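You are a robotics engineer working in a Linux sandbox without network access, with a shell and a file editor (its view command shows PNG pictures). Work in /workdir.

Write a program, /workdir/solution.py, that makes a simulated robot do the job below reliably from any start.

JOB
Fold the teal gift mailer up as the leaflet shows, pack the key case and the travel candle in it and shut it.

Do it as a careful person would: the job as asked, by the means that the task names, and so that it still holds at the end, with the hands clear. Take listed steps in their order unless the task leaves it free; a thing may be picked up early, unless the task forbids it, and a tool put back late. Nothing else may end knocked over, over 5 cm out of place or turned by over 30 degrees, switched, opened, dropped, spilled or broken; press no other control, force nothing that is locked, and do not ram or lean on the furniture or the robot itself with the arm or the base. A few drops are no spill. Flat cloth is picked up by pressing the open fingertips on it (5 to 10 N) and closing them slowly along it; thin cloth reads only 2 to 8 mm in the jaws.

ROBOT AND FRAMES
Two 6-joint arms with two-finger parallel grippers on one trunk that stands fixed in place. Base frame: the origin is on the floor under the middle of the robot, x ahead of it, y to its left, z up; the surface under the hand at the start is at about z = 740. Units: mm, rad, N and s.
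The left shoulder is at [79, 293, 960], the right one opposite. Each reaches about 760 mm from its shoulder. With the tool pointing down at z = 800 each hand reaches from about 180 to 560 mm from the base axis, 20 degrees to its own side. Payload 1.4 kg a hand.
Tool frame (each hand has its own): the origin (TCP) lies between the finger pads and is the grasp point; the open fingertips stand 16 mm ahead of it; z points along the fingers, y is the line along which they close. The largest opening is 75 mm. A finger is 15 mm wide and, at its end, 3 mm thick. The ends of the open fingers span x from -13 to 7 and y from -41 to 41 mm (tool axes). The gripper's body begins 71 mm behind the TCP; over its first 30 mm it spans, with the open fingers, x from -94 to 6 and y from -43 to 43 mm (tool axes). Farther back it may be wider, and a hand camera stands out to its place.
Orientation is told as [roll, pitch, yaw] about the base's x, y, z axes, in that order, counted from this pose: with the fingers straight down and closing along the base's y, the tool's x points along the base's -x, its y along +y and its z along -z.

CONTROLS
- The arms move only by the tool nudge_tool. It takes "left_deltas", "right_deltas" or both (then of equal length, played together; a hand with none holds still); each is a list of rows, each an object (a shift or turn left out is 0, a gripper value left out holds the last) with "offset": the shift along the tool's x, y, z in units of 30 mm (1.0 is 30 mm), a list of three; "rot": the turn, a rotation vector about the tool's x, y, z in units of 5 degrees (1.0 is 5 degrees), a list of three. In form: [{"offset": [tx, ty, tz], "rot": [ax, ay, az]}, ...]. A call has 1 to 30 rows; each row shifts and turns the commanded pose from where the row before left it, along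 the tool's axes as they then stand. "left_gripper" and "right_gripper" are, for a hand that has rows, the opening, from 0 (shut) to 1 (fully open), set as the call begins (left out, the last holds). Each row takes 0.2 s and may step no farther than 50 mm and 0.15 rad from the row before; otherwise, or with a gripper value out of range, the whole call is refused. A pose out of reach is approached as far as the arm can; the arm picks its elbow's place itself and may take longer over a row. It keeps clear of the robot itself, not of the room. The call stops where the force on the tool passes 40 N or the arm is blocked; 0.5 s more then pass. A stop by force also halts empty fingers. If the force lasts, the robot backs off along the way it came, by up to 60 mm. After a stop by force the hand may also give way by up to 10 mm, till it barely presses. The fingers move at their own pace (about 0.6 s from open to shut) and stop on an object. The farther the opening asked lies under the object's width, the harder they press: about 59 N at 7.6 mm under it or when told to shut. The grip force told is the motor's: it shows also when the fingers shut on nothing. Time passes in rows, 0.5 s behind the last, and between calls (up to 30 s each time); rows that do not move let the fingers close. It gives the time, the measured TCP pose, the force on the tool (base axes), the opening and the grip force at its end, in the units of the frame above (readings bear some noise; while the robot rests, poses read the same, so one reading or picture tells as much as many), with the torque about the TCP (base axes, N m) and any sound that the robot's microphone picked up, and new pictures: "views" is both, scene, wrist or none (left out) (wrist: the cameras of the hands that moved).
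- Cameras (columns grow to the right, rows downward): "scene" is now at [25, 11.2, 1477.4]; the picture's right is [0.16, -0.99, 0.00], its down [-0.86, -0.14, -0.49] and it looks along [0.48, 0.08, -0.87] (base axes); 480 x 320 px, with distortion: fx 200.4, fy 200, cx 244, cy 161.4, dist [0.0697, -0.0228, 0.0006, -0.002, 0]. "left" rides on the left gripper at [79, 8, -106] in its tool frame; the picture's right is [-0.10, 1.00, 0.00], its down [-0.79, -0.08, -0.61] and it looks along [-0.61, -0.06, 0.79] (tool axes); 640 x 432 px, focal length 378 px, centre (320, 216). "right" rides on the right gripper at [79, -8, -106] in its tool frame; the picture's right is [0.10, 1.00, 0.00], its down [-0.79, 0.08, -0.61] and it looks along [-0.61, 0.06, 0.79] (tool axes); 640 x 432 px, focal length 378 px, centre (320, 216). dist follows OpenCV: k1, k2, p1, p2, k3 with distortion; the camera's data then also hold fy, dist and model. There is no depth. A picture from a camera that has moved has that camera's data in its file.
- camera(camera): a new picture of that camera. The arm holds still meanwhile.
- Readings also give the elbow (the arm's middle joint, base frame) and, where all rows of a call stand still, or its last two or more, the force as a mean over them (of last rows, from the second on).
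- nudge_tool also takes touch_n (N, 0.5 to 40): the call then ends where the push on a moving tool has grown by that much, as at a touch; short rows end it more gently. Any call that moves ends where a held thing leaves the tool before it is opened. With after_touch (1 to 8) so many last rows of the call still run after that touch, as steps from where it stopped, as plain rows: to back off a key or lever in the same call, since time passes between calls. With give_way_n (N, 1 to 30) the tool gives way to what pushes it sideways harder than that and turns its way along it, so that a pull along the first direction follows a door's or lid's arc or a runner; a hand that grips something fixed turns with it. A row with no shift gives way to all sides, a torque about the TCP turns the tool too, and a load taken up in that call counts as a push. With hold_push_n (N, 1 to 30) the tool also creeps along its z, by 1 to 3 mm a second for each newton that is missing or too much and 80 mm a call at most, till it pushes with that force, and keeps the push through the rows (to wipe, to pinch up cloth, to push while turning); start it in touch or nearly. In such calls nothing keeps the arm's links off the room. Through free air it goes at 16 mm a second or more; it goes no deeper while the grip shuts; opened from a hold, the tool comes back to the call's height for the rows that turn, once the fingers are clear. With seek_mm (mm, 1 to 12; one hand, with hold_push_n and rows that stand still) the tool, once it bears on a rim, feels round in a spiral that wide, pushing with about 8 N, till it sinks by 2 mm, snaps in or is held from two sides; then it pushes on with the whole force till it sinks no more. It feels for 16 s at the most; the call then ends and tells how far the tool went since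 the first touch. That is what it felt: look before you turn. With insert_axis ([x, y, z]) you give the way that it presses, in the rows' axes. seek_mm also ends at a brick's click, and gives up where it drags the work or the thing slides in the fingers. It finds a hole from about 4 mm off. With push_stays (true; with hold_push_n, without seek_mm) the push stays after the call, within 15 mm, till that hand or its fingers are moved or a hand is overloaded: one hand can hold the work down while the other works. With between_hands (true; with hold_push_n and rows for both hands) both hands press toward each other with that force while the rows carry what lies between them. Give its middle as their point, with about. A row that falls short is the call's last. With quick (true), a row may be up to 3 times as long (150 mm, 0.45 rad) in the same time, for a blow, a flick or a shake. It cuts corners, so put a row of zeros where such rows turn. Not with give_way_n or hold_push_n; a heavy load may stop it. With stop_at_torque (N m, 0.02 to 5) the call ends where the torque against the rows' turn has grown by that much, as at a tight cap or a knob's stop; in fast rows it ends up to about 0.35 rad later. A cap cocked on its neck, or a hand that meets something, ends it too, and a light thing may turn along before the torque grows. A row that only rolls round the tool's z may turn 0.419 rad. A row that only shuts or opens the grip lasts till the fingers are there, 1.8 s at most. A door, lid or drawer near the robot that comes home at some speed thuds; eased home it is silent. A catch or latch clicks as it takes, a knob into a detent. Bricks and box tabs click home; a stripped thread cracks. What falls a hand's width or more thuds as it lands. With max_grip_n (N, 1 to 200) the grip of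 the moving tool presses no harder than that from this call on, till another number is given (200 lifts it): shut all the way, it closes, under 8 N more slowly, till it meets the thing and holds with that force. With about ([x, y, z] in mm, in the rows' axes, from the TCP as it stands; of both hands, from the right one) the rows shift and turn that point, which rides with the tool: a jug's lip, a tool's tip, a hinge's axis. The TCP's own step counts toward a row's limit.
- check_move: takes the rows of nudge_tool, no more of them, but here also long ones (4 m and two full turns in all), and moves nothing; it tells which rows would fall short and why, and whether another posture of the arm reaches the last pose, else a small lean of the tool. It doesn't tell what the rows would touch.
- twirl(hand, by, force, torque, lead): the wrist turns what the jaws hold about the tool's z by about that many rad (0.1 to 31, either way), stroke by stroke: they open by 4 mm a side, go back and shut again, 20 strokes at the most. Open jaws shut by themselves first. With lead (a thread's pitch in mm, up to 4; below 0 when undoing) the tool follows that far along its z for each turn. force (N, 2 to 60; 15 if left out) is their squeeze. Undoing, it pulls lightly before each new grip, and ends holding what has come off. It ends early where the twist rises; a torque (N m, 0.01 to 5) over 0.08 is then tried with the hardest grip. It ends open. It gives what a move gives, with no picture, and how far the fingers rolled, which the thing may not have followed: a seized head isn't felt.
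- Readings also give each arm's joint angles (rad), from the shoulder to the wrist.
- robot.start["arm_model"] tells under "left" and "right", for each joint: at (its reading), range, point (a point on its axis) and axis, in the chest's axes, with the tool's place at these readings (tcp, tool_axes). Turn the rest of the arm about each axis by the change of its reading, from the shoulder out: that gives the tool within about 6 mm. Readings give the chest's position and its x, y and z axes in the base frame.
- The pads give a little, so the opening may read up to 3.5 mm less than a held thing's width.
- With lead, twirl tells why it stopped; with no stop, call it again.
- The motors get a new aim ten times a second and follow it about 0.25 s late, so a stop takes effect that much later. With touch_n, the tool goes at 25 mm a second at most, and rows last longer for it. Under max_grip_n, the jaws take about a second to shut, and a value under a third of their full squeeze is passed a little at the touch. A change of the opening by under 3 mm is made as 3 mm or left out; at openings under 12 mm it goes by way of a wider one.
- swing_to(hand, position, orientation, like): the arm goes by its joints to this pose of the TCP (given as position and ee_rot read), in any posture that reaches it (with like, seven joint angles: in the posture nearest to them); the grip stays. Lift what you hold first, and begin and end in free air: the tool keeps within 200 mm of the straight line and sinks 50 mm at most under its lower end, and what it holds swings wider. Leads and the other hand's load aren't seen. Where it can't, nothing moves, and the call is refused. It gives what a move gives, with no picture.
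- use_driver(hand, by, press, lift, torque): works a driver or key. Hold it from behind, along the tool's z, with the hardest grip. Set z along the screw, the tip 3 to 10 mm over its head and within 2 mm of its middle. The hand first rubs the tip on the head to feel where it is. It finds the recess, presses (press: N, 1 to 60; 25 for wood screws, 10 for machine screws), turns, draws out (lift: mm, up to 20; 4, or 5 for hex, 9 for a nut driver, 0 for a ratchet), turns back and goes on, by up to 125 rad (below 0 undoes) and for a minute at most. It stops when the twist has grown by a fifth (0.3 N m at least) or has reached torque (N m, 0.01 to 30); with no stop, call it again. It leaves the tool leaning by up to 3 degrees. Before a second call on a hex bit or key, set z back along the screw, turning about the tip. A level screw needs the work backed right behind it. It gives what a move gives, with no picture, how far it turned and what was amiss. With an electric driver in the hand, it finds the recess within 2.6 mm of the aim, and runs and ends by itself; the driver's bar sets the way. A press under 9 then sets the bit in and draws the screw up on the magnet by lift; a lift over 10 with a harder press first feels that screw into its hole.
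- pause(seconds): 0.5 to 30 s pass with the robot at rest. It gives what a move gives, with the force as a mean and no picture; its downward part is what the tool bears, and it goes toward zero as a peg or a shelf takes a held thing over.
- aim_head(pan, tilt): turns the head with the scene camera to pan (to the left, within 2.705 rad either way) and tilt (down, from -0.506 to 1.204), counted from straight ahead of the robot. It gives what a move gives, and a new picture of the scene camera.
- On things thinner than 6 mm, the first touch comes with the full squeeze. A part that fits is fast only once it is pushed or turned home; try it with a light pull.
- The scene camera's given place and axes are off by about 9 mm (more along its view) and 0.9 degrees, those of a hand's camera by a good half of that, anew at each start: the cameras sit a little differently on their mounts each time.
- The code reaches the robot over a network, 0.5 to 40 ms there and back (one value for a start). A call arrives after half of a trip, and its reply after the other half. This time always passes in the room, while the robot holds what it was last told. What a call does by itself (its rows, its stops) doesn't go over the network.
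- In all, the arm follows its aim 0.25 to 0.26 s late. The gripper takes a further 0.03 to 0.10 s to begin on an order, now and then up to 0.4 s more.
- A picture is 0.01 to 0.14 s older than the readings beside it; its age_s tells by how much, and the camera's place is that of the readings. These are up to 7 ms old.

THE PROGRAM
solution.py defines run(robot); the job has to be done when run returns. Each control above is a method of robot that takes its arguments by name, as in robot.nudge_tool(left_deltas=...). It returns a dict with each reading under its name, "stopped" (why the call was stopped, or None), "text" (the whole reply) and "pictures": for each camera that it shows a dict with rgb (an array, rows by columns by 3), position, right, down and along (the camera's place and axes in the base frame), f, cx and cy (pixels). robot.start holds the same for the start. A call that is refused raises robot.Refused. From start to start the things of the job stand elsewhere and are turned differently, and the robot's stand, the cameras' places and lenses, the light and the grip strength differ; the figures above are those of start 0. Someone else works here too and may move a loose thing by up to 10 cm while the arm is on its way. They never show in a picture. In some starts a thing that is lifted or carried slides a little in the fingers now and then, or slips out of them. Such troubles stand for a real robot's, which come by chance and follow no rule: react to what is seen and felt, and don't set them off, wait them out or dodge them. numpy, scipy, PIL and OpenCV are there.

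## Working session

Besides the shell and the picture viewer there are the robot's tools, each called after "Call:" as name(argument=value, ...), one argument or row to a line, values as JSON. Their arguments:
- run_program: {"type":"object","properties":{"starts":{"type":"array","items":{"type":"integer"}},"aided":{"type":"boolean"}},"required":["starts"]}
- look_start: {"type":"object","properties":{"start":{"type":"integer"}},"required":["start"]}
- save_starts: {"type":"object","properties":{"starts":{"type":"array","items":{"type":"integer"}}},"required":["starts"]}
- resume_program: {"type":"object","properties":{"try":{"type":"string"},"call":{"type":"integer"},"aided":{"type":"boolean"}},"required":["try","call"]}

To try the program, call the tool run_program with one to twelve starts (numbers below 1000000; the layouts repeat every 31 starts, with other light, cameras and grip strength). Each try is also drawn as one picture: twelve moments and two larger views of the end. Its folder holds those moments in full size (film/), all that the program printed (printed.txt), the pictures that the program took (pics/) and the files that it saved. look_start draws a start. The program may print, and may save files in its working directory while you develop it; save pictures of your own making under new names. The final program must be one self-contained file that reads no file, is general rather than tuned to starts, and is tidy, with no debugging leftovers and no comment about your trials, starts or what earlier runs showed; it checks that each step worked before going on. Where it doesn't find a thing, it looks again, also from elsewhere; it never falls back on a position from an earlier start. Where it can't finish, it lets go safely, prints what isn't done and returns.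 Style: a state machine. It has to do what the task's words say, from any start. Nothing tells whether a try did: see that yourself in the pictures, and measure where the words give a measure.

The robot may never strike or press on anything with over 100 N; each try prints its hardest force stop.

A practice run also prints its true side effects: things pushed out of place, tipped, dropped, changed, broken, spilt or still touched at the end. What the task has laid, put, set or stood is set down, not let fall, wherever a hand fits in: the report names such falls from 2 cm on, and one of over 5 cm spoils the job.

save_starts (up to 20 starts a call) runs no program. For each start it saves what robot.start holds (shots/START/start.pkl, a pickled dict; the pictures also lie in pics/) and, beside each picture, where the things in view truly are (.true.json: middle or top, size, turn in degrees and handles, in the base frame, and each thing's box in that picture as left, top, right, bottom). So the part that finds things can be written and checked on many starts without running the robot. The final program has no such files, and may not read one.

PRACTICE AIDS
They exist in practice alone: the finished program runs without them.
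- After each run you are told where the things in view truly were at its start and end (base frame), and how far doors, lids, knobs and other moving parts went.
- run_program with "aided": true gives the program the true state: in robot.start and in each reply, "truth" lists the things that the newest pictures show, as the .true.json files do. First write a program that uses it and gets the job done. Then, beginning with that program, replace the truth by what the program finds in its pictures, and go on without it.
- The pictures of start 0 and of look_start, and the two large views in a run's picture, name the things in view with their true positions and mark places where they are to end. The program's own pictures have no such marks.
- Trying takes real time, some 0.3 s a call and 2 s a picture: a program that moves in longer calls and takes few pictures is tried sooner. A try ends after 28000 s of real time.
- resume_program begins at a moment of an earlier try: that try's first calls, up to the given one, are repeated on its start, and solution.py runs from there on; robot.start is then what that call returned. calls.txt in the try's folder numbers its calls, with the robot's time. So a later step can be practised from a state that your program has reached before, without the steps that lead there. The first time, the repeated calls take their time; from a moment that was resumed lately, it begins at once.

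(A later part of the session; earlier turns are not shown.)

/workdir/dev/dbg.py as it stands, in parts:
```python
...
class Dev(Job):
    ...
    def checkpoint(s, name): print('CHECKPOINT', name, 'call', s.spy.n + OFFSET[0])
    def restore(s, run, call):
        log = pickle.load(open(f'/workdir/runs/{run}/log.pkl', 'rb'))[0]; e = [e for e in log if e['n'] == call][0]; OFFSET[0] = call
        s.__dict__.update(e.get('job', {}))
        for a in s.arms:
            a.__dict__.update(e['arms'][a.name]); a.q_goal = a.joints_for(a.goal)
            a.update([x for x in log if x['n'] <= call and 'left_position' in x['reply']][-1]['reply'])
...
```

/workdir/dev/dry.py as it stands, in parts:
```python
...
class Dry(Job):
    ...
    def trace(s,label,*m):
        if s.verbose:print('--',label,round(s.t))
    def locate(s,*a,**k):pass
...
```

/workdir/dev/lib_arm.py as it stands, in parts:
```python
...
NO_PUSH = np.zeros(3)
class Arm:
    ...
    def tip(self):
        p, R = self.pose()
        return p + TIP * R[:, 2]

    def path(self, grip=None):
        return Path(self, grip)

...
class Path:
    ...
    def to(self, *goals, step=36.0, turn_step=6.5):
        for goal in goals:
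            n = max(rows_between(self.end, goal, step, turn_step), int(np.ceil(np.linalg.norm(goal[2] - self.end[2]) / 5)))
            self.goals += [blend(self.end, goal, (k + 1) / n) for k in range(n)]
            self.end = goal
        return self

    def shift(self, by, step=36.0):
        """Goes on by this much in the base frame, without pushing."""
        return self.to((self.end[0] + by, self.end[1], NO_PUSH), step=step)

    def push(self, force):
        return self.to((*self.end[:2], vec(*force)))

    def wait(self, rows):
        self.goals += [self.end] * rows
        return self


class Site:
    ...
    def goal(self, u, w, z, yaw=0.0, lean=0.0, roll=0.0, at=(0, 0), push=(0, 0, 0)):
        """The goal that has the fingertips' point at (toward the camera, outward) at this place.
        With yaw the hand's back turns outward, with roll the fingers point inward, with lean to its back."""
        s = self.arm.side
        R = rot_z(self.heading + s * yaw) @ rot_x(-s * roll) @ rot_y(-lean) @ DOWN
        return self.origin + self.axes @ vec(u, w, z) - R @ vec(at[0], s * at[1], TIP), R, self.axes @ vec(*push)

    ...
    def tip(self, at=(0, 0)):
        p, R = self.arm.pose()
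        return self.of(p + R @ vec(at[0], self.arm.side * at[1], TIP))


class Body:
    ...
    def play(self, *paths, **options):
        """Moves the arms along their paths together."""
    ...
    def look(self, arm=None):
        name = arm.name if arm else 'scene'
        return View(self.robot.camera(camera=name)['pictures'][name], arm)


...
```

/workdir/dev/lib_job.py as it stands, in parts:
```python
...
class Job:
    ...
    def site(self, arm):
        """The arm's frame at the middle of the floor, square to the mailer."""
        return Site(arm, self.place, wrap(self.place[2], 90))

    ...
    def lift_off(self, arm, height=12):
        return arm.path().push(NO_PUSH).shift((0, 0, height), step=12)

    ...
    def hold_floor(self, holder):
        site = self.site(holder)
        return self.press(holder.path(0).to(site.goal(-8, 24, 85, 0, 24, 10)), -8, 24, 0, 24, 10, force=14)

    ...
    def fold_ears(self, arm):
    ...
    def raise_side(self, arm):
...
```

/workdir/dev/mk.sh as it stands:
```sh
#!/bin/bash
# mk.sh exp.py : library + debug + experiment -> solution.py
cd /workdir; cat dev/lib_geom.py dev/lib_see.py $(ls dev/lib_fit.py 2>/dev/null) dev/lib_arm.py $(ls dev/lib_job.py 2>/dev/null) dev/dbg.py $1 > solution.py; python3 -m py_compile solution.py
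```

Call:
resume_program(
  try="runs/047_start29",
  call=65,
  aided=true,
)

```text
start 29: the program ran to its end; ended at 176 s after 1 calls; force stops 0; side effects: none; picture: runs/049_start29/film.png
truly, at the start (base frame, mm): teal gift mailer middle [440.0, 5.0, 741.0], turned 9.0 degrees; key case middle [272.0, 291.0, 748.0], turned 137.0 degrees; teal gift mailer inside top [440.0, 9.0, 743.0], turned 9.0 degrees; travel candle middle [431.0, -344.0, 749.0], turned -137.0 degrees; teal gift mailer left lid wing middle [318.0, 149.0, 741.0], turned to 0.0 degrees (shut 90.0, open 0.0); teal gift mailer lid middle [416.0, 164.0, 741.0], turned to -0.0 degrees (shut 90.0, open 0.0); teal gift mailer left front ear middle [346.0, -90.0, 741.0], turned to -0.0 degrees (shut 90.0, open 0.0); teal gift mailer tuck flap middle [404.0, 238.0, 741.0], turned to -0.0 degrees (shut 90.0, open 0.0); teal gift mailer left back ear middle [322.0, 67.0, 741.0], turned to 0.0 degrees (shut 90.0, open 0.0); teal gift mailer back wall middle [428.0, 85.0, 741.0], turned to -0.0 degrees (shut 90.0, open 0.0); teal gift mailer front wall middle [452.0, -75.0, 741.0], turned to 0.0 degrees (shut 90.0, open 0.0); teal gift mailer left outer wall middle [324.0, -13.0, 741.0], turned to -0.0 degrees (shut 90.0, open 0.0); teal gift mailer left wall top middle [291.0, -18.0, 741.0], turned to -0.0 degrees (shut 90.0, open 0.0); teal gift mailer right lid wing middle [513.0, 179.0, 741.0], turned to 0.0 degrees (shut 90.0, open 0.0); teal gift mailer left inner wall middle [259.0, -23.0, 741.0], turned to -0.0 degrees (shut 90.0, open 0.0); teal gift mailer right back ear middle [534.0, 100.0, 741.0], turned to 0.0 degrees (shut 90.0, open 0.0)
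truly, at the end (base frame, mm): teal gift mailer middle [417.0, 1.0, 741.0], turned -90.0 degrees; key case middle [272.0, 291.0, 748.0], turned 137.0 degrees; teal gift mailer inside top [421.0, 1.0, 743.0], turned -90.0 degrees; travel candle middle [431.0, -344.0, 749.0], turned -137.0 degrees; teal gift mailer right front ear middle [361.0, -106.0, 769.0], turned to -1.0 degrees (shut 90.0, open 0.0); teal gift mailer front wall middle [361.0, 1.0, 770.0], turned to 82.8 degrees (shut 90.0, open 0.0); teal gift mailer left front ear middle [361.0, 109.0, 769.0], turned to -1.0 degrees (shut 90.0, open 0.0); teal gift mailer right lid wing middle [493.0, -97.0, 848.0], turned to 0.0 degrees (shut 90.0, open 0.0); teal gift mailer right outer wall middle [417.0, -117.0, 742.0], turned to 0.2 degrees (shut 90.0, open 0.0); teal gift mailer right back ear middle [475.0, -106.0, 769.0], turned to -1.2 degrees (shut 90.0, open 0.0); teal gift mailer lid middle [493.0, 1.0, 848.0], turned to 0.9 degrees (shut 90.0, open 0.0); teal gift mailer back wall middle [475.0, 1.0, 770.0], turned to 76.4 degrees (shut 90.0, open 0.0); teal gift mailer right wall top middle [417.0, -150.0, 742.0], turned to -0.0 degrees (shut 90.0, open 0.0); teal gift mailer left lid wing middle [493.0, 100.0, 848.0], turned to 0.3 degrees (shut 90.0, open 0.0); teal gift mailer left outer wall middle [416.0, 119.0, 742.0], turned to 0.0 degrees (shut 90.0, open 0.0); teal gift mailer left back ear middle [475.0, 109.0, 769.0], turned to -1.2 degrees (shut 90.0, open 0.0)
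truly, parts that move: teal gift mailer left lid wing turns from 90 (shut) to 0 (open) degrees: 0 at the start, 0 to 0.3 on the way, 0.3 at the end; teal gift mailer lid turns from 90 (shut) to 0 (open) degrees: -0 at the start, -0 to 13.9 on the way, 0.9 at the end; teal gift mailer left front ear turns from 90 (shut) to 0 (open) degrees: -0 at the start, -8.6 to -0 on the way, -1 at the end; teal gift mailer tuck flap turns from 90 (shut) to 0 (open) degrees: -0 at the start, -0 to 2.3 on the way, 1.4 at the end; teal gift mailer left back ear turns from 90 (shut) to 0 (open) degrees: 0 at the start, -4.4 to 0.1 on the way, -1.2 at the end; teal gift mailer back wall turns from 90 (shut) to 0 (open) degrees: -0 at the start, -0 to 137.7 on the way, 76.4 at the end; teal gift mailer front wall turns from 90 (shut) to 0 (open) degrees: 0 at the start, 0 to 139 on the way, 82.8 at the end; teal gift mailer left outer wall turns from 90 (shut) to 0 (open) degrees: -0 at the start, -0 to 0.3 on the way, 0 at the end
FAIL stopped:  ['right hand out of reach, approached as far as the arm can: row 9 (row 9: the arm would meet the other arm; short by 36.0 mm and 0.07 rad)']
```

```bash
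cd /workdir; cat > dev/x.py <<'E'
def experiment(j):
    j.restore('047_start29', 65)
    j.play(j.left.path().to(j.site(j.left).goal(-70, 170, 110, 0, 20, 20)))
    j.play(j.hold_floor(j.right)); j.body.look()
    j.fold_ears(j.left)
    j.play(j.lift_off(j.right, 80).shift((0, -110, 0)), j.left.path().shift((0, 0, 70)))
    j.play(j.hold_floor(j.left)); j.body.look()
    j.fold_ears(j.right); j.locate(); j.checkpoint('ears')
    j.raise_side(j.right); j.checkpoint('squeezed'); arm = j.right; site = j.site(arm)
    j.body.look(j.right); j.body.look(j.left)
    j.play(arm.path().push((0, 0, -10)).wait(3)); j.trace('pressed', site.tip(), arm.width)
    j.play(arm.path(0).wait(5), max_grip_n=60); j.trace('squeezed', site.tip(), arm.width)
    j.body.look(j.right)
    j.play(arm.path().push(NO_PUSH))
    j.play(j.right.path(30).wait(5), max_grip_n=200); j.trace('released'); j.body.look(j.right); j.locate()
E
dev/mk.sh dev/x.py
```

```text
(no output)
```

Call:
resume_program(
  try="runs/047_start29",
  call=65,
  aided=true,
)

```text
start 29: the program ran to its end; ended at 271 s after 37 calls; force stops 1, the hardest at 40 N; side effects: gift left front ear is still touched; gift left side is still touched; picture: runs/050_start29/film.png
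truly, at the start (base frame, mm): teal gift mailer middle [440.0, 5.0, 741.0], turned 9.0 degrees; key case middle [272.0, 291.0, 748.0], turned 137.0 degrees; teal gift mailer inside top [440.0, 9.0, 743.0], turned 9.0 degrees; travel candle middle [431.0, -344.0, 749.0], turned -137.0 degrees; teal gift mailer left lid wing middle [318.0, 149.0, 741.0], turned to 0.0 degrees (shut 90.0, open 0.0); teal gift mailer lid middle [416.0, 164.0, 741.0], turned to -0.0 degrees (shut 90.0, open 0.0); teal gift mailer left front ear middle [346.0, -90.0, 741.0], turned to -0.0 degrees (shut 90.0, open 0.0); teal gift mailer tuck flap middle [404.0, 238.0, 741.0], turned to -0.0 degrees (shut 90.0, open 0.0); teal gift mailer left back ear middle [322.0, 67.0, 741.0], turned to 0.0 degrees (shut 90.0, open 0.0); teal gift mailer back wall middle [428.0, 85.0, 741.0], turned to -0.0 degrees (shut 90.0, open 0.0); teal gift mailer front wall middle [452.0, -75.0, 741.0], turned to 0.0 degrees (shut 90.0, open 0.0); teal gift mailer left outer wall middle [324.0, -13.0, 741.0], turned to -0.0 degrees (shut 90.0, open 0.0); teal gift mailer left wall top middle [291.0, -18.0, 741.0], turned to -0.0 degrees (shut 90.0, open 0.0); teal gift mailer right lid wing middle [513.0, 179.0, 741.0], turned to 0.0 degrees (shut 90.0, open 0.0); teal gift mailer left inner wall middle [259.0, -23.0, 741.0], turned to -0.0 degrees (shut 90.0, open 0.0); teal gift mailer right back ear middle [534.0, 100.0, 741.0], turned to 0.0 degrees (shut 90.0, open 0.0)
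truly, at the end (base frame, mm): teal gift mailer middle [414.0, 10.0, 741.0], turned -83.0 degrees; key case middle [272.0, 291.0, 748.0], turned 137.0 degrees; teal gift mailer inside top [418.0, 11.0, 743.0], turned -83.0 degrees; travel candle middle [431.0, -344.0, 749.0], turned -137.0 degrees; teal gift mailer left front ear middle [339.0, 109.0, 768.0], turned to -4.4 degrees (shut 90.0, open 0.0); teal gift mailer left outer wall middle [399.0, 127.0, 741.0], turned to -0.0 degrees (shut 90.0, open 0.0); teal gift mailer left inner wall middle [390.0, 192.0, 742.0], turned to 0.4 degrees (shut 90.0, open 0.0); teal gift mailer right inner wall middle [435.0, -153.0, 797.0], turned to 1.2 degrees (shut 90.0, open 0.0); teal gift mailer left back ear middle [441.0, 102.0, 775.0], turned to 83.8 degrees (shut 90.0, open 0.0); teal gift mailer right wall top middle [431.0, -128.0, 778.0], turned to 1.2 degrees (shut 90.0, open 0.0); teal gift mailer right front ear middle [387.0, -81.0, 775.0], turned to 84.0 degrees (shut 90.0, open 0.0); teal gift mailer front wall middle [354.0, 3.0, 770.0], turned to 73.7 degrees (shut 90.0, open 0.0); teal gift mailer right outer wall middle [428.0, -101.0, 759.0], turned to 35.1 degrees (shut 90.0, open 0.0); teal gift mailer left lid wing middle [484.0, 119.0, 846.0], turned to 0.3 degrees (shut 90.0, open 0.0); teal gift mailer right back ear middle [464.0, -74.0, 775.0], turned to 77.9 degrees (shut 90.0, open 0.0); teal gift mailer back wall middle [473.0, 18.0, 770.0], turned to 72.6 degrees (shut 90.0, open 0.0)
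truly, parts that move: teal gift mailer left lid wing turns from 90 (shut) to 0 (open) degrees: 0 at the start, 0 to 0.3 on the way, 0.3 at the end; teal gift mailer lid turns from 90 (shut) to 0 (open) degrees: -0 at the start, -0 to 0.9 on the way, 0.8 at the end; teal gift mailer left front ear turns from 90 (shut) to 0 (open) degrees: -0 at the start, -4.4 to 144.4 on the way, -4.4 at the end; teal gift mailer tuck flap turns from 90 (shut) to 0 (open) degrees: -0 at the start, -0 to 1.4 on the way, 1.4 at the end; teal gift mailer left back ear turns from 90 (shut) to 0 (open) degrees: 0 at the start, -1.2 to 144.4 on the way, 83.8 at the end; teal gift mailer back wall turns from 90 (shut) to 0 (open) degrees: -0 at the start, -0 to 76.4 on the way, 72.6 at the end; teal gift mailer front wall turns from 90 (shut) to 0 (open) degrees: 0 at the start, 0 to 82.8 on the way, 73.7 at the end; teal gift mailer left outer wall turns from 90 (shut) to 0 (open) degrees: -0 at the start, -0 to -0 on the way, -0 at the end
70 186s front ear over [-25.2  59.7  16.5] fr=81 ba=76 feL=144 | [416.6   1.2 -89.8] 
72 194s free fr=81 ba=76 feL=84 | [416.6   1.2 -89.8] 
74 200s back ear over [28.5 59.3 18.7] fr=81 ba=71 feL=85 beL=144 | [416.6   1.2 -89.8] 
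76 208s free fr=79 ba=71 feL=67 beL=84 | [416.6   1.2 -89.8] 
81 220s front ear over [-25.8  59.7  14.3] fr=80 ba=71 beL=84 feR=144 | [416.6   1.2 -89.8] 
83 228s free fr=79 ba=71 beL=84 feR=84 | [416.8   1.2 -90. ] 
85 234s back ear over [26.4 60.1 16.5] fr=79 ba=73 beL=84 feR=92 beR=134 | [416.8   1.2 -90. ] 
87 242s free fr=77 ba=73 beL=84 feR=76 beR=78 | [416.8   1.2 -90. ] 
CHECKPOINT ears call 88
94 256s under [-24.1 202.6  14.2] fr=77 ba=73 beL=84 oR=7 tR=4 iR=4 feR=76 beR=78 | [416.8   1.2 -90. ] 
95 259s upright fr=77 ba=73 beL=84 oR=81 tR=8 iR=7 feR=87 beR=86 | [416.8   1.2 -90. ] 
96 260s let go fr=77 ba=73 beL=84 oR=37 feR=84 beR=78 | [416.8   1.2 -90. ] 
FAIL stopped: stopped in row 8 (left hand): the force on the tool passed its limit at 40 N (the readings are from after the stop); the commanded pose is now the measured one []
```

```bash
cd /workdir; ls; ls dev; wc -l dev/*.py
```

```text
__pycache__
dev
pics
runs
shots
solution.py
start0
v
dbg.py
dry.py
lay.py
lib_arm.py
lib_geom.py
lib_job.py
lib_see.py
mk.sh
old
show.py
x.py
zoom.py
   76 dev/dbg.py
   67 dev/dry.py
   20 dev/lay.py
  229 dev/lib_arm.py
  195 dev/lib_geom.py
  208 dev/lib_job.py
  169 dev/lib_see.py
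   16 dev/show.py
   15 dev/x.py
   10 dev/zoom.py
 1005 total
```

```bash
cd /workdir; cat dev/lib_geom.py dev/lib_arm.py
```

```text
import re

import numpy as np
import cv2
from scipy.ndimage import map_coordinates
from scipy.optimize import least_squares
from scipy.spatial.transform import Rotation

# ---------------------------------------------------------------- geometry
# Lengths are in mm and angles in degrees, joint angles of the arms in rad.

TABLE = 740.0
SIDE = {'left': 1, 'right': -1}
DOWN = np.diag([-1.0, 1.0, -1.0])


def vec(*a):
    return np.array(a, float)


def unit(v):
    return v / (np.linalg.norm(v, axis=-1, keepdims=True) + 1e-12)


def turn(v):
    """Rotation matrix of a rotation vector in degrees."""
    return cv2.Rodrigues(np.radians(np.asarray(v, float)))[0]


def turn_of(R):
    return np.degrees(Rotation.from_matrix(R).as_rotvec())


def rot_x(a):
    return turn((a, 0, 0))


def rot_y(a):
    return turn((0, a, 0))


def rot_z(a):
    return turn((0, 0, a))


def wrap(a, period=360.0):
    return (a + period / 2) % period - period / 2


def blend(a, b, t):
    """The pose (and push, if any) that lies the share t of the way from a to b."""
    return (a[0] + (b[0] - a[0]) * t, a[1] @ turn(turn_of(a[1].T @ b[1]) * t),
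            *(x + (y - x) * t for x, y in zip(a[2:], b[2:])))


def polar(r, a):
    return vec(r * np.cos(np.radians(a)), r * np.sin(np.radians(a)))


# ---------------------------------------------------------------- arm kinematics

JOINT_LOW = vec(-2.583, -1.535, 0.45, -1.535, 0.035, -2.059)
JOINT_HIGH = vec(3.019, 2.059, 3.054, 1.535, 3.106, 2.059)


def arm_ik(hand, p, R):
    s = SIDE[hand]
    wrist = p - 44 * R[:, 0] - 166.3 * R[:, 2] - vec(60, 300 * s, 960)
    swing = np.arctan2(wrist[1], wrist[0])
    out = vec(np.cos(swing), np.sin(swing), 0)
    z = R[:, 2]
    lean = np.arcsin(np.clip(z[1] * out[0] - z[0] * out[1], -1, 1))
    pitch = np.arctan2(-z[2], z @ out)
    r, e = wrist @ out - 20 - 74 * np.cos(pitch), wrist[2] + 74 * np.sin(pitch)
    upper, fore, d = 264.0, np.hypot(245, 60), np.hypot(r, e)
    d = min(d, upper + fore - 0.01)
    q2 = np.pi / 2 - np.arctan2(e, r) - np.arccos((upper ** 2 + d ** 2 - fore ** 2) / (2 * upper * d))
    q3 = np.pi - np.arccos((upper ** 2 + fore ** 2 - d ** 2) / (2 * upper * fore)) + np.arctan2(60, 245)
    x0 = -np.sin(pitch) * out - vec(0, 0, np.cos(pitch))
    roll = np.arctan2(np.cross(x0, R[:, 0]) @ z, x0 @ R[:, 0])
    return vec(-s * swing, q2, q3, pitch - q2 - q3 + np.pi / 2, np.pi / 2 + s * lean, -s * roll)


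def arm_chain(hand, q, longer=(0, 0, 0)):
    """Shoulder, elbow, wrist, wrist centre and the tool pose at these joint angles."""
    s, a = SIDE[hand], np.degrees(q)
    R = rot_z(-s * a[0])
    shoulder = vec(60, 300 * s, 960) + 20 * R[:, 0]
    R = R @ rot_y(a[1])
    elbow = shoulder + (264 + longer[0]) * R[:, 2]
    R = R @ rot_y(a[2] - 90)
    wrist = elbow + R @ vec(245 + longer[1], 0, 60)
    R = R @ rot_y(a[3] - 90)
    centre = wrist - (74 + longer[2]) * R[:, 2]
    R = R @ rot_x(s * (a[4] - 90)) @ rot_z(s * a[5]) @ DOWN
    return shoulder, elbow, wrist, centre, (centre + R @ vec(44, 0, 166.3), R)


def reach_margin(hand, p, R):
    q = arm_ik(hand, p, R)
    return float(np.minimum(q - JOINT_LOW, JOINT_HIGH - q).min())


# What separates the read pose from the true one: joint offsets, flex under gravity, link lengths,
# shift and tilt of the arm's foot, shift and turn of the hand. Usual values and their spread:
ERROR_MEAN = np.r_[np.zeros(6), 0.4, -0.5, 1.1, np.zeros(14)]
ERROR_SPREAD = np.r_[0.7, 0.8, 1.0, 2.0, 1.5, 4.0, 0.4, 0.8, 0.4, 1, 1, 0.5, 5, 4, 3, 0.4, 0.4, 0.8, 0.8, 1.2, 0.5, 0.5, 0.3]
BACKLASH = np.radians([0.13, 0.04, 0.03, 0.07, 0.08, 0.05])


def true_pose(hand, q, way, err):
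    """The tool's true pose at the read joint angles q, which were reached going this way."""
    q = q + np.radians(err[:6]) - BACKLASH * way
    fore = q[1] + q[2] - np.pi / 2
    load = np.cumsum([0.25 * np.cos(fore + q[3]), 0.6 * np.cos(fore), 0.9 * np.sin(q[1])])
    q[1:4] += np.radians(err[6:9] * vec(load[2], load[1], 4 * load[0]))
    p, R = arm_chain(hand, q, err[9:12])[-1]
    foot, tilt = vec(60, 300 * SIDE[hand], 960), turn((err[15], err[16], 0))
    return foot + tilt @ (p + R @ err[17:20] - foot) + err[12:15], tilt @ R @ turn(err[20:23])


# ---------------------------------------------------------------- the hand

TIP = 14.6
FINGER_EDGE = np.array([(8.7, 20.2, -48.8), (8.6, 19.1, -46), (8.7, 6.1, -14.9), (6.5, 2.5, TIP),
                        (6.5, 0, TIP), (-6.7, 0, TIP), (-34, 0, -25)])
MOUNT_AXES = {'left': np.array([[-0.0973, -0.7871, -0.6091], [0.9953, -0.0769, -0.0597], [0, -0.612, 0.7909]]),
              'right': np.array([[0.0973, -0.7871, -0.6091], [0.9953, 0.0769, 0.0597], [0, -0.612, 0.7909]])}


def hand_hulls(width):
    """Convex parts of the hand in its tool frame: two pieces a finger, body, wrist and camera."""
    def layer(x0, x1, thick, z):
        return [(x, y, z) for x in (x0, x1) for y in (0, thick)]

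    tip, knee, root = layer(-6.7, 6.5, 2.5, TIP), layer(-30, 8.7, 6.1, -15), layer(-80, 9, 21, -49)
    parts = [(np.array(piece) + (0, width / 2, 0)) * (1, s, 1) for s in (1, -1) for piece in (tip + knee, knee + root)]
    half = max(43.0, width / 2 + 22)
    for xs, ys, zs in (((-94, 9), (-half, half), (-49, -62)), ((-94, 6), (-43, 43), (-62, -101)),
                       ((-76, -12), (-32, 32), (-101, -200)), ((62, 100), (-24, 24), (-98, -135))):
        parts.append(np.array([(x, y, z) for x in xs for y in ys for z in zs], float))
    return parts


# ---------------------------------------------------------------- the mailer
# Its frame: origin on the table under the middle of the floor, x to its right wall, y to its lid.

CARD = 2.6


def mirrored(half):
    return half + [(-x, y) for x, y in half[::-1] if x]


def make_panels():
    """name: (parent, a point of the crease, its axis, outline). The outlines lie in the flat blank."""
    notch = [(10.5 * np.sin(a), -110 + 10.5 * np.cos(a)) for a in np.radians([0, 30, 60, 90])]
    corner = [(49.9 + 22 * np.cos(a), 240.4 + 22 * np.sin(a)) for a in np.radians([0, 22, 45, 68, 90])]
    panels = {
        'floor': (None, (0, 0), (1, 0), mirrored([(88.2, -51.5), (88.2, 51.5)])),
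        'front': ('floor', (0, -51.5), (-1, 0), mirrored(notch + [(85, -110), (85, -51.5)])),
        'back': ('floor', (0, 51.5), (1, 0), mirrored([(85, 51.5), (85, 110.4)])),
        'lid': ('back', (0, 110.4), (1, 0), mirrored([(76.9, 110.4), (76.9, 210.3)])),
        'tuck': ('lid', (0, 210.3), (1, 0), mirrored([(71.9, 210.3)] + corner))}
    ear = [(85, 54.8), (128.5, 54.8), (131.8, 58), (131.8, 92.3), (107, 106.6), (85, 108.1)]
    wing = [(76.9, 113), (84, 113.8), (92, 117.2), (104, 126), (114, 137), (126.3, 155), (126.3, 185.7), (76.9, 203.3)]
    for s in (1, -1):
        for name, parent, x, outline in (
                ('outer', 'floor', 88.2, [(88.2, -52.6), (147.4, -52.6), (147.4, 52.6), (88.2, 52.6)]),
                ('top', ('outer', s), 147.4, [(147.4, -48.6), (154.1, -48.3), (154.1, 48.3), (147.4, 48.6)]),
                ('inner', ('top', s), 154.1, [(154.1, -48.3), (210.4, -45.5), (210.4, 45.5), (154.1, 48.3)]),
                ('front ear', 'front', 85, [(x, -y) for x, y in ear[::-1]]),
                ('back ear', 'back', 85, ear),
                ('wing', 'lid', 76.9, wing)):
            panels[name, s] = (parent, (s * x, 0), (0, -s), [(s * a, b) for a, b in outline[::s]])
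    return {n: (parent, vec(*at, CARD / 2), vec(*axis, 0), np.array(outline, float))
            for n, (parent, at, axis, outline) in panels.items()}


PANELS = make_panels()
CREASES = list(PANELS)[1:]


def panel_frames(angles):
    """For each panel the turn and shift that take it from the flat blank to its folded place."""
    frames = {'floor': (np.eye(3), np.zeros(3))}
    for name in CREASES:
        parent, at, axis, _ = PANELS[name]
        (R, t), fold = frames[parent], turn(axis * angles[name])
        frames[name] = R @ fold, t + R @ (at - fold @ at)
    return frames


def box_frame(place):
    return vec(place[0], place[1], TABLE), rot_z(place[2])


# ---------------------------------------------------------------- moving

class Failure(Exception):
    """A step did not work out."""


JOINT_LAG = np.radians([0.25, 0.7, 0.55, 0.35, 0.3, 0.35])    # how far friction keeps a joint behind its aim
JOINT_STIFFNESS = vec(80, 80, 80, 10, 10, 10) * 1000            # N mm a rad
NO_PUSH = np.zeros(3)


class Arm:
    """One arm: its readings, its calibration and the aim that it was last given."""

    def __init__(self, name, reply):
        self.name, self.side = name, SIDE[name]
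        self.err = ERROR_MEAN.copy()
        self.mount = vec(79.47, 7.72 * self.side, -105.76), MOUNT_AXES[name]
        self.way = np.zeros(6)
        self.lead = np.array([-JOINT_LAG, JOINT_LAG])
        self.update(reply)
        self.sent, self.q_goal = self.read, self.q
        self.goal = (*self.pose(), NO_PUSH)

    def update(self, reply):
        n = self.name
        self.read = vec(*reply[n + '_position']), Rotation.from_euler('xyz', reply[n + '_ee_rot']).as_matrix() @ DOWN
        self.q = arm_ik(n, *self.read)
        self.width, self.force = reply[n + '_width'], vec(*reply[n + '_contact_force'])

    def pose(self):
        return true_pose(self.name, self.q, self.way, self.err)

    def tip(self):
        p, R = self.pose()
        return p + TIP * R[:, 2]

    def path(self, grip=None):
        return Path(self, grip)

    def camera_pose(self, q, way, err=None):
        p, R = true_pose(self.name, q, way, self.err if err is None else err)
        return p + R @ self.mount[0], R @ self.mount[1]

    def joints_for(self, pose):
        """The joint readings at which the tool truly has this pose."""
        p, R = pose[:2]
        for _ in range(3):
            at = true_pose(self.name, arm_ik(self.name, p, R), 0.0, self.err)
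            p, R = p + pose[0] - at[0], pose[1] @ at[1].T @ R
        return arm_ik(self.name, p, R)

    def reaches(self, poses, margin=0.05):
        joints = np.array([self.joints_for(pose) for pose in poses])
        return bool((joints > JOINT_LOW + margin).all() and (joints < JOINT_HIGH - margin).all())

    def jacobian(self, q):
        """How the fingertips move with each joint."""
        tips = [p + TIP * R[:, 2] for p, R in (arm_chain(self.name, q + 1e-4 * e)[-1] for e in np.eye(7, 6))]
        return (np.array(tips[:6]) - tips[6]) / 1e-4

    def lead_now(self):
        return (self.lead[0] * (1 - self.way) + self.lead[1] * (1 + self.way)) / 2 + BACKLASH * self.way

    def felt(self):
        """The force with which the fingertips push, from how far the joints lie behind their aims."""
        torque = (arm_ik(self.name, *self.sent) - self.q - self.lead.mean(0)) * JOINT_STIFFNESS
        doubt = JOINT_LAG * JOINT_STIFFNESS
        return np.linalg.lstsq(self.jacobian(self.q) / doubt[:, None], torque / doubt, rcond=None)[0]

    def aim(self, goal):
        """The pose to command next, so that the tool truly has the goal's pose and push."""
        q, push = self.joints_for(goal), goal[2]
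        self.way = np.clip(self.way + (q - self.q_goal) / 0.004, -1, 1)
        self.goal, self.q_goal = goal, q
        strain = self.jacobian(q) @ push / JOINT_STIFFNESS if push.any() else 0.0
        return arm_chain(self.name, q + self.lead_now() + strain)[-1]

    def row(self, aim):
        (p, R), self.sent = self.sent, aim
        return {'offset': (R.T @ (aim[0] - p) / 30).tolist(), 'rot': (turn_of(R.T @ aim[1]) / 5).tolist()}

    def learn_lag(self):
        """Corrects the lead of each joint that has come to rest off its goal in free air."""
        miss = self.q_goal + BACKLASH * self.way - self.q
        for j in np.flatnonzero(np.abs(miss) > 0.0006):
            if abs(self.way[j]) > 0.5:
                k = int(self.way[j] > 0)
                self.lead[k, j] = np.clip(self.lead[k, j] + miss[j], *np.sort((2 * k - 1) * vec(-1, 3.5) * JOINT_LAG[j]))
            self.way[j] = np.sign(miss[j])


def rows_between(a, b, step, turn_step):
    n = max(np.linalg.norm(b[0] - a[0]) / step, np.linalg.norm(turn_of(a[1].T @ b[1])) / turn_step)
    return max(1, int(np.ceil(n - 1e-6)))


class Path:
    """The goals (position, axes, push) of one arm, one a row, and the opening for its gripper."""

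    def __init__(self, arm, grip):
        self.arm, self.grip, self.goals, self.end = arm, grip, [], arm.goal

    def to(self, *goals, step=36.0, turn_step=6.5):
        for goal in goals:
            n = max(rows_between(self.end, goal, step, turn_step), int(np.ceil(np.linalg.norm(goal[2] - self.end[2]) / 5)))
            self.goals += [blend(self.end, goal, (k + 1) / n) for k in range(n)]
            self.end = goal
        return self

    def shift(self, by, step=36.0):
        """Goes on by this much in the base frame, without pushing."""
        return self.to((self.end[0] + by, self.end[1], NO_PUSH), step=step)

    def push(self, force):
        return self.to((*self.end[:2], vec(*force)))

    def wait(self, rows):
        self.goals += [self.end] * rows
        return self


class Site:
    """A frame on the table for one arm: u runs ahead, w out to the arm's own side and z up."""

    def __init__(self, arm, origin=(0, 0), heading=0.0):
        self.arm, self.heading = arm, heading
        self.origin, self.axes = vec(*origin[:2], TABLE), rot_z(heading) * (1, arm.side, 1)

    def goal(self, u, w, z, yaw=0.0, lean=0.0, roll=0.0, at=(0, 0), push=(0, 0, 0)):
        """The goal that has the fingertips' point at (toward the camera, outward) at this place.
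        With yaw the hand's back turns outward, with roll the fingers point inward, with lean to its back."""
        s = self.arm.side
        R = rot_z(self.heading + s * yaw) @ rot_x(-s * roll) @ rot_y(-lean) @ DOWN
        return self.origin + self.axes @ vec(u, w, z) - R @ vec(at[0], s * at[1], TIP), R, self.axes @ vec(*push)

    def of(self, point):
        return (point - self.origin) @ self.axes

    def tip(self, at=(0, 0)):
        p, R = self.arm.pose()
        return self.of(p + R @ vec(at[0], self.arm.side * at[1], TIP))


class Body:
    """Both arms and the cameras."""

    def __init__(self, robot):
        self.robot = robot
        self.left, self.right = Arm('left', robot.start), Arm('right', robot.start)
        self.arms = (self.left, self.right)
        self.reply = robot.start

    def note(self, reply):
        self.reply = reply
        for arm in self.arms:
            arm.update(reply)
        return reply

    def play(self, *paths, **options):
        """Moves the arms along their paths together."""
        for path in paths:
            path.wait(max(1, *(len(p.goals) for p in paths)) - len(path.goals))
            if not path.arm.reaches(path.goals, 0.0):
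                raise Failure('the %s hand does not reach %s' % (path.arm.name, np.round(path.end[0])))
        arms = [path.arm for path in paths]
        aims = [[arm.aim(goal) for arm, goal in zip(arms, goals)] for goals in zip(*(path.goals for path in paths))]
        grips = {path.arm.name + '_gripper': float(np.clip(path.grip / 75.0, 0, 1)) for path in paths if path.grip is not None}
        while aims:
            played = []
            while aims and len(played) < 30:
                last = played[-1] if played else [arm.sent for arm in arms]
                n = max(rows_between(a, b, 48, 8.3) for a, b in zip(last, aims[0]))
                played.append([blend(a, b, 1 / n) for a, b in zip(last, aims[0])] if n > 1 else aims.pop(0))
            rows = {arm.name + '_deltas': [arm.row(aim) for aim in own] for arm, own in zip(arms, zip(*played))}
            reply = self.note(self.robot.nudge_tool(**rows, **grips, **options))
            why = reply['stopped'] or ''
            for arm in self.arms:
                if 'now the measured' in why and arm in arms:
                    arm.sent = arm.read
            if 'left the tool' in why:
                aims = played[int(re.search(r'row (\d+)', why)[1]) - 1:] + aims
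            elif why or 'out of reach' in reply['text']:
                raise Failure('stopped: %s %s' % (why, [l for l in reply['text'].split('\n') if 'reach' in l]))

    def settle(self, *arms, within=0.7, tries=3):
        """Corrects the aims till the tools, free of contact, rest at their goals."""
        for _ in range(tries):
            arms = [arm for arm in arms if np.linalg.norm(arm.tip() - arm.goal[0] - TIP * arm.goal[1][:, 2]) > within]
            if not arms:
                break
            for arm in arms:
                arm.learn_lag()
            self.play(*(arm.path() for arm in arms))

    def pause(self, seconds):
        self.note(self.robot.pause(seconds=seconds))

    def look(self, arm=None):
        name = arm.name if arm else 'scene'
        return View(self.robot.camera(camera=name)['pictures'][name], arm)


# ---------------------------------------------------------------- calibration

def calibrate(sightings, place, guess):
    """Fits both arms' errors and the blank's place to the camera poses seen over the flat blank."""
    arms = list({view.arm: 0 for view, _ in sightings})
    n = len(ERROR_MEAN)
    weights = [np.linalg.cholesky(np.linalg.inv(np.linalg.inv(info + 1e-3 * np.eye(6)) * 2
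                                                + np.diag(vec(0.4, 0.4, 0.4, 0.12, 0.12, 0.12) ** 2))).T
               for _, (_, _, info) in sightings]

    def residual(x):
        origin, axes = box_frame(x[:3])
        errs = {arm: x[3 + n * k:3 + n * (k + 1)] for k, arm in enumerate(arms)}
        r = [(x[:3] - guess) / (25, 25, 4)] + [(e - ERROR_MEAN) / ERROR_SPREAD for e in errs.values()]
        for (view, (pos, R, _)), weight in zip(sightings, weights):
            p, A = view.arm.camera_pose(view.q, view.way, errs[view.arm])
            r.append(weight @ np.r_[axes.T @ (p - origin) - pos, turn_of(axes.T @ A @ R.T)])
        return np.concatenate(r)

    fit = least_squares(residual, np.concatenate([place] + [arm.err for arm in arms]), loss='soft_l1', f_scale=3, max_nfev=8)
    for k, arm in enumerate(arms):
        arm.err = fit.x[3 + n * k:3 + n * (k + 1)]
        arm.goal = (*true_pose(arm.name, arm.q_goal, 0.0, arm.err), arm.goal[2])
    return fit.x[:3], fit.fun[3 + n * len(arms):].reshape(-1, 6)
```

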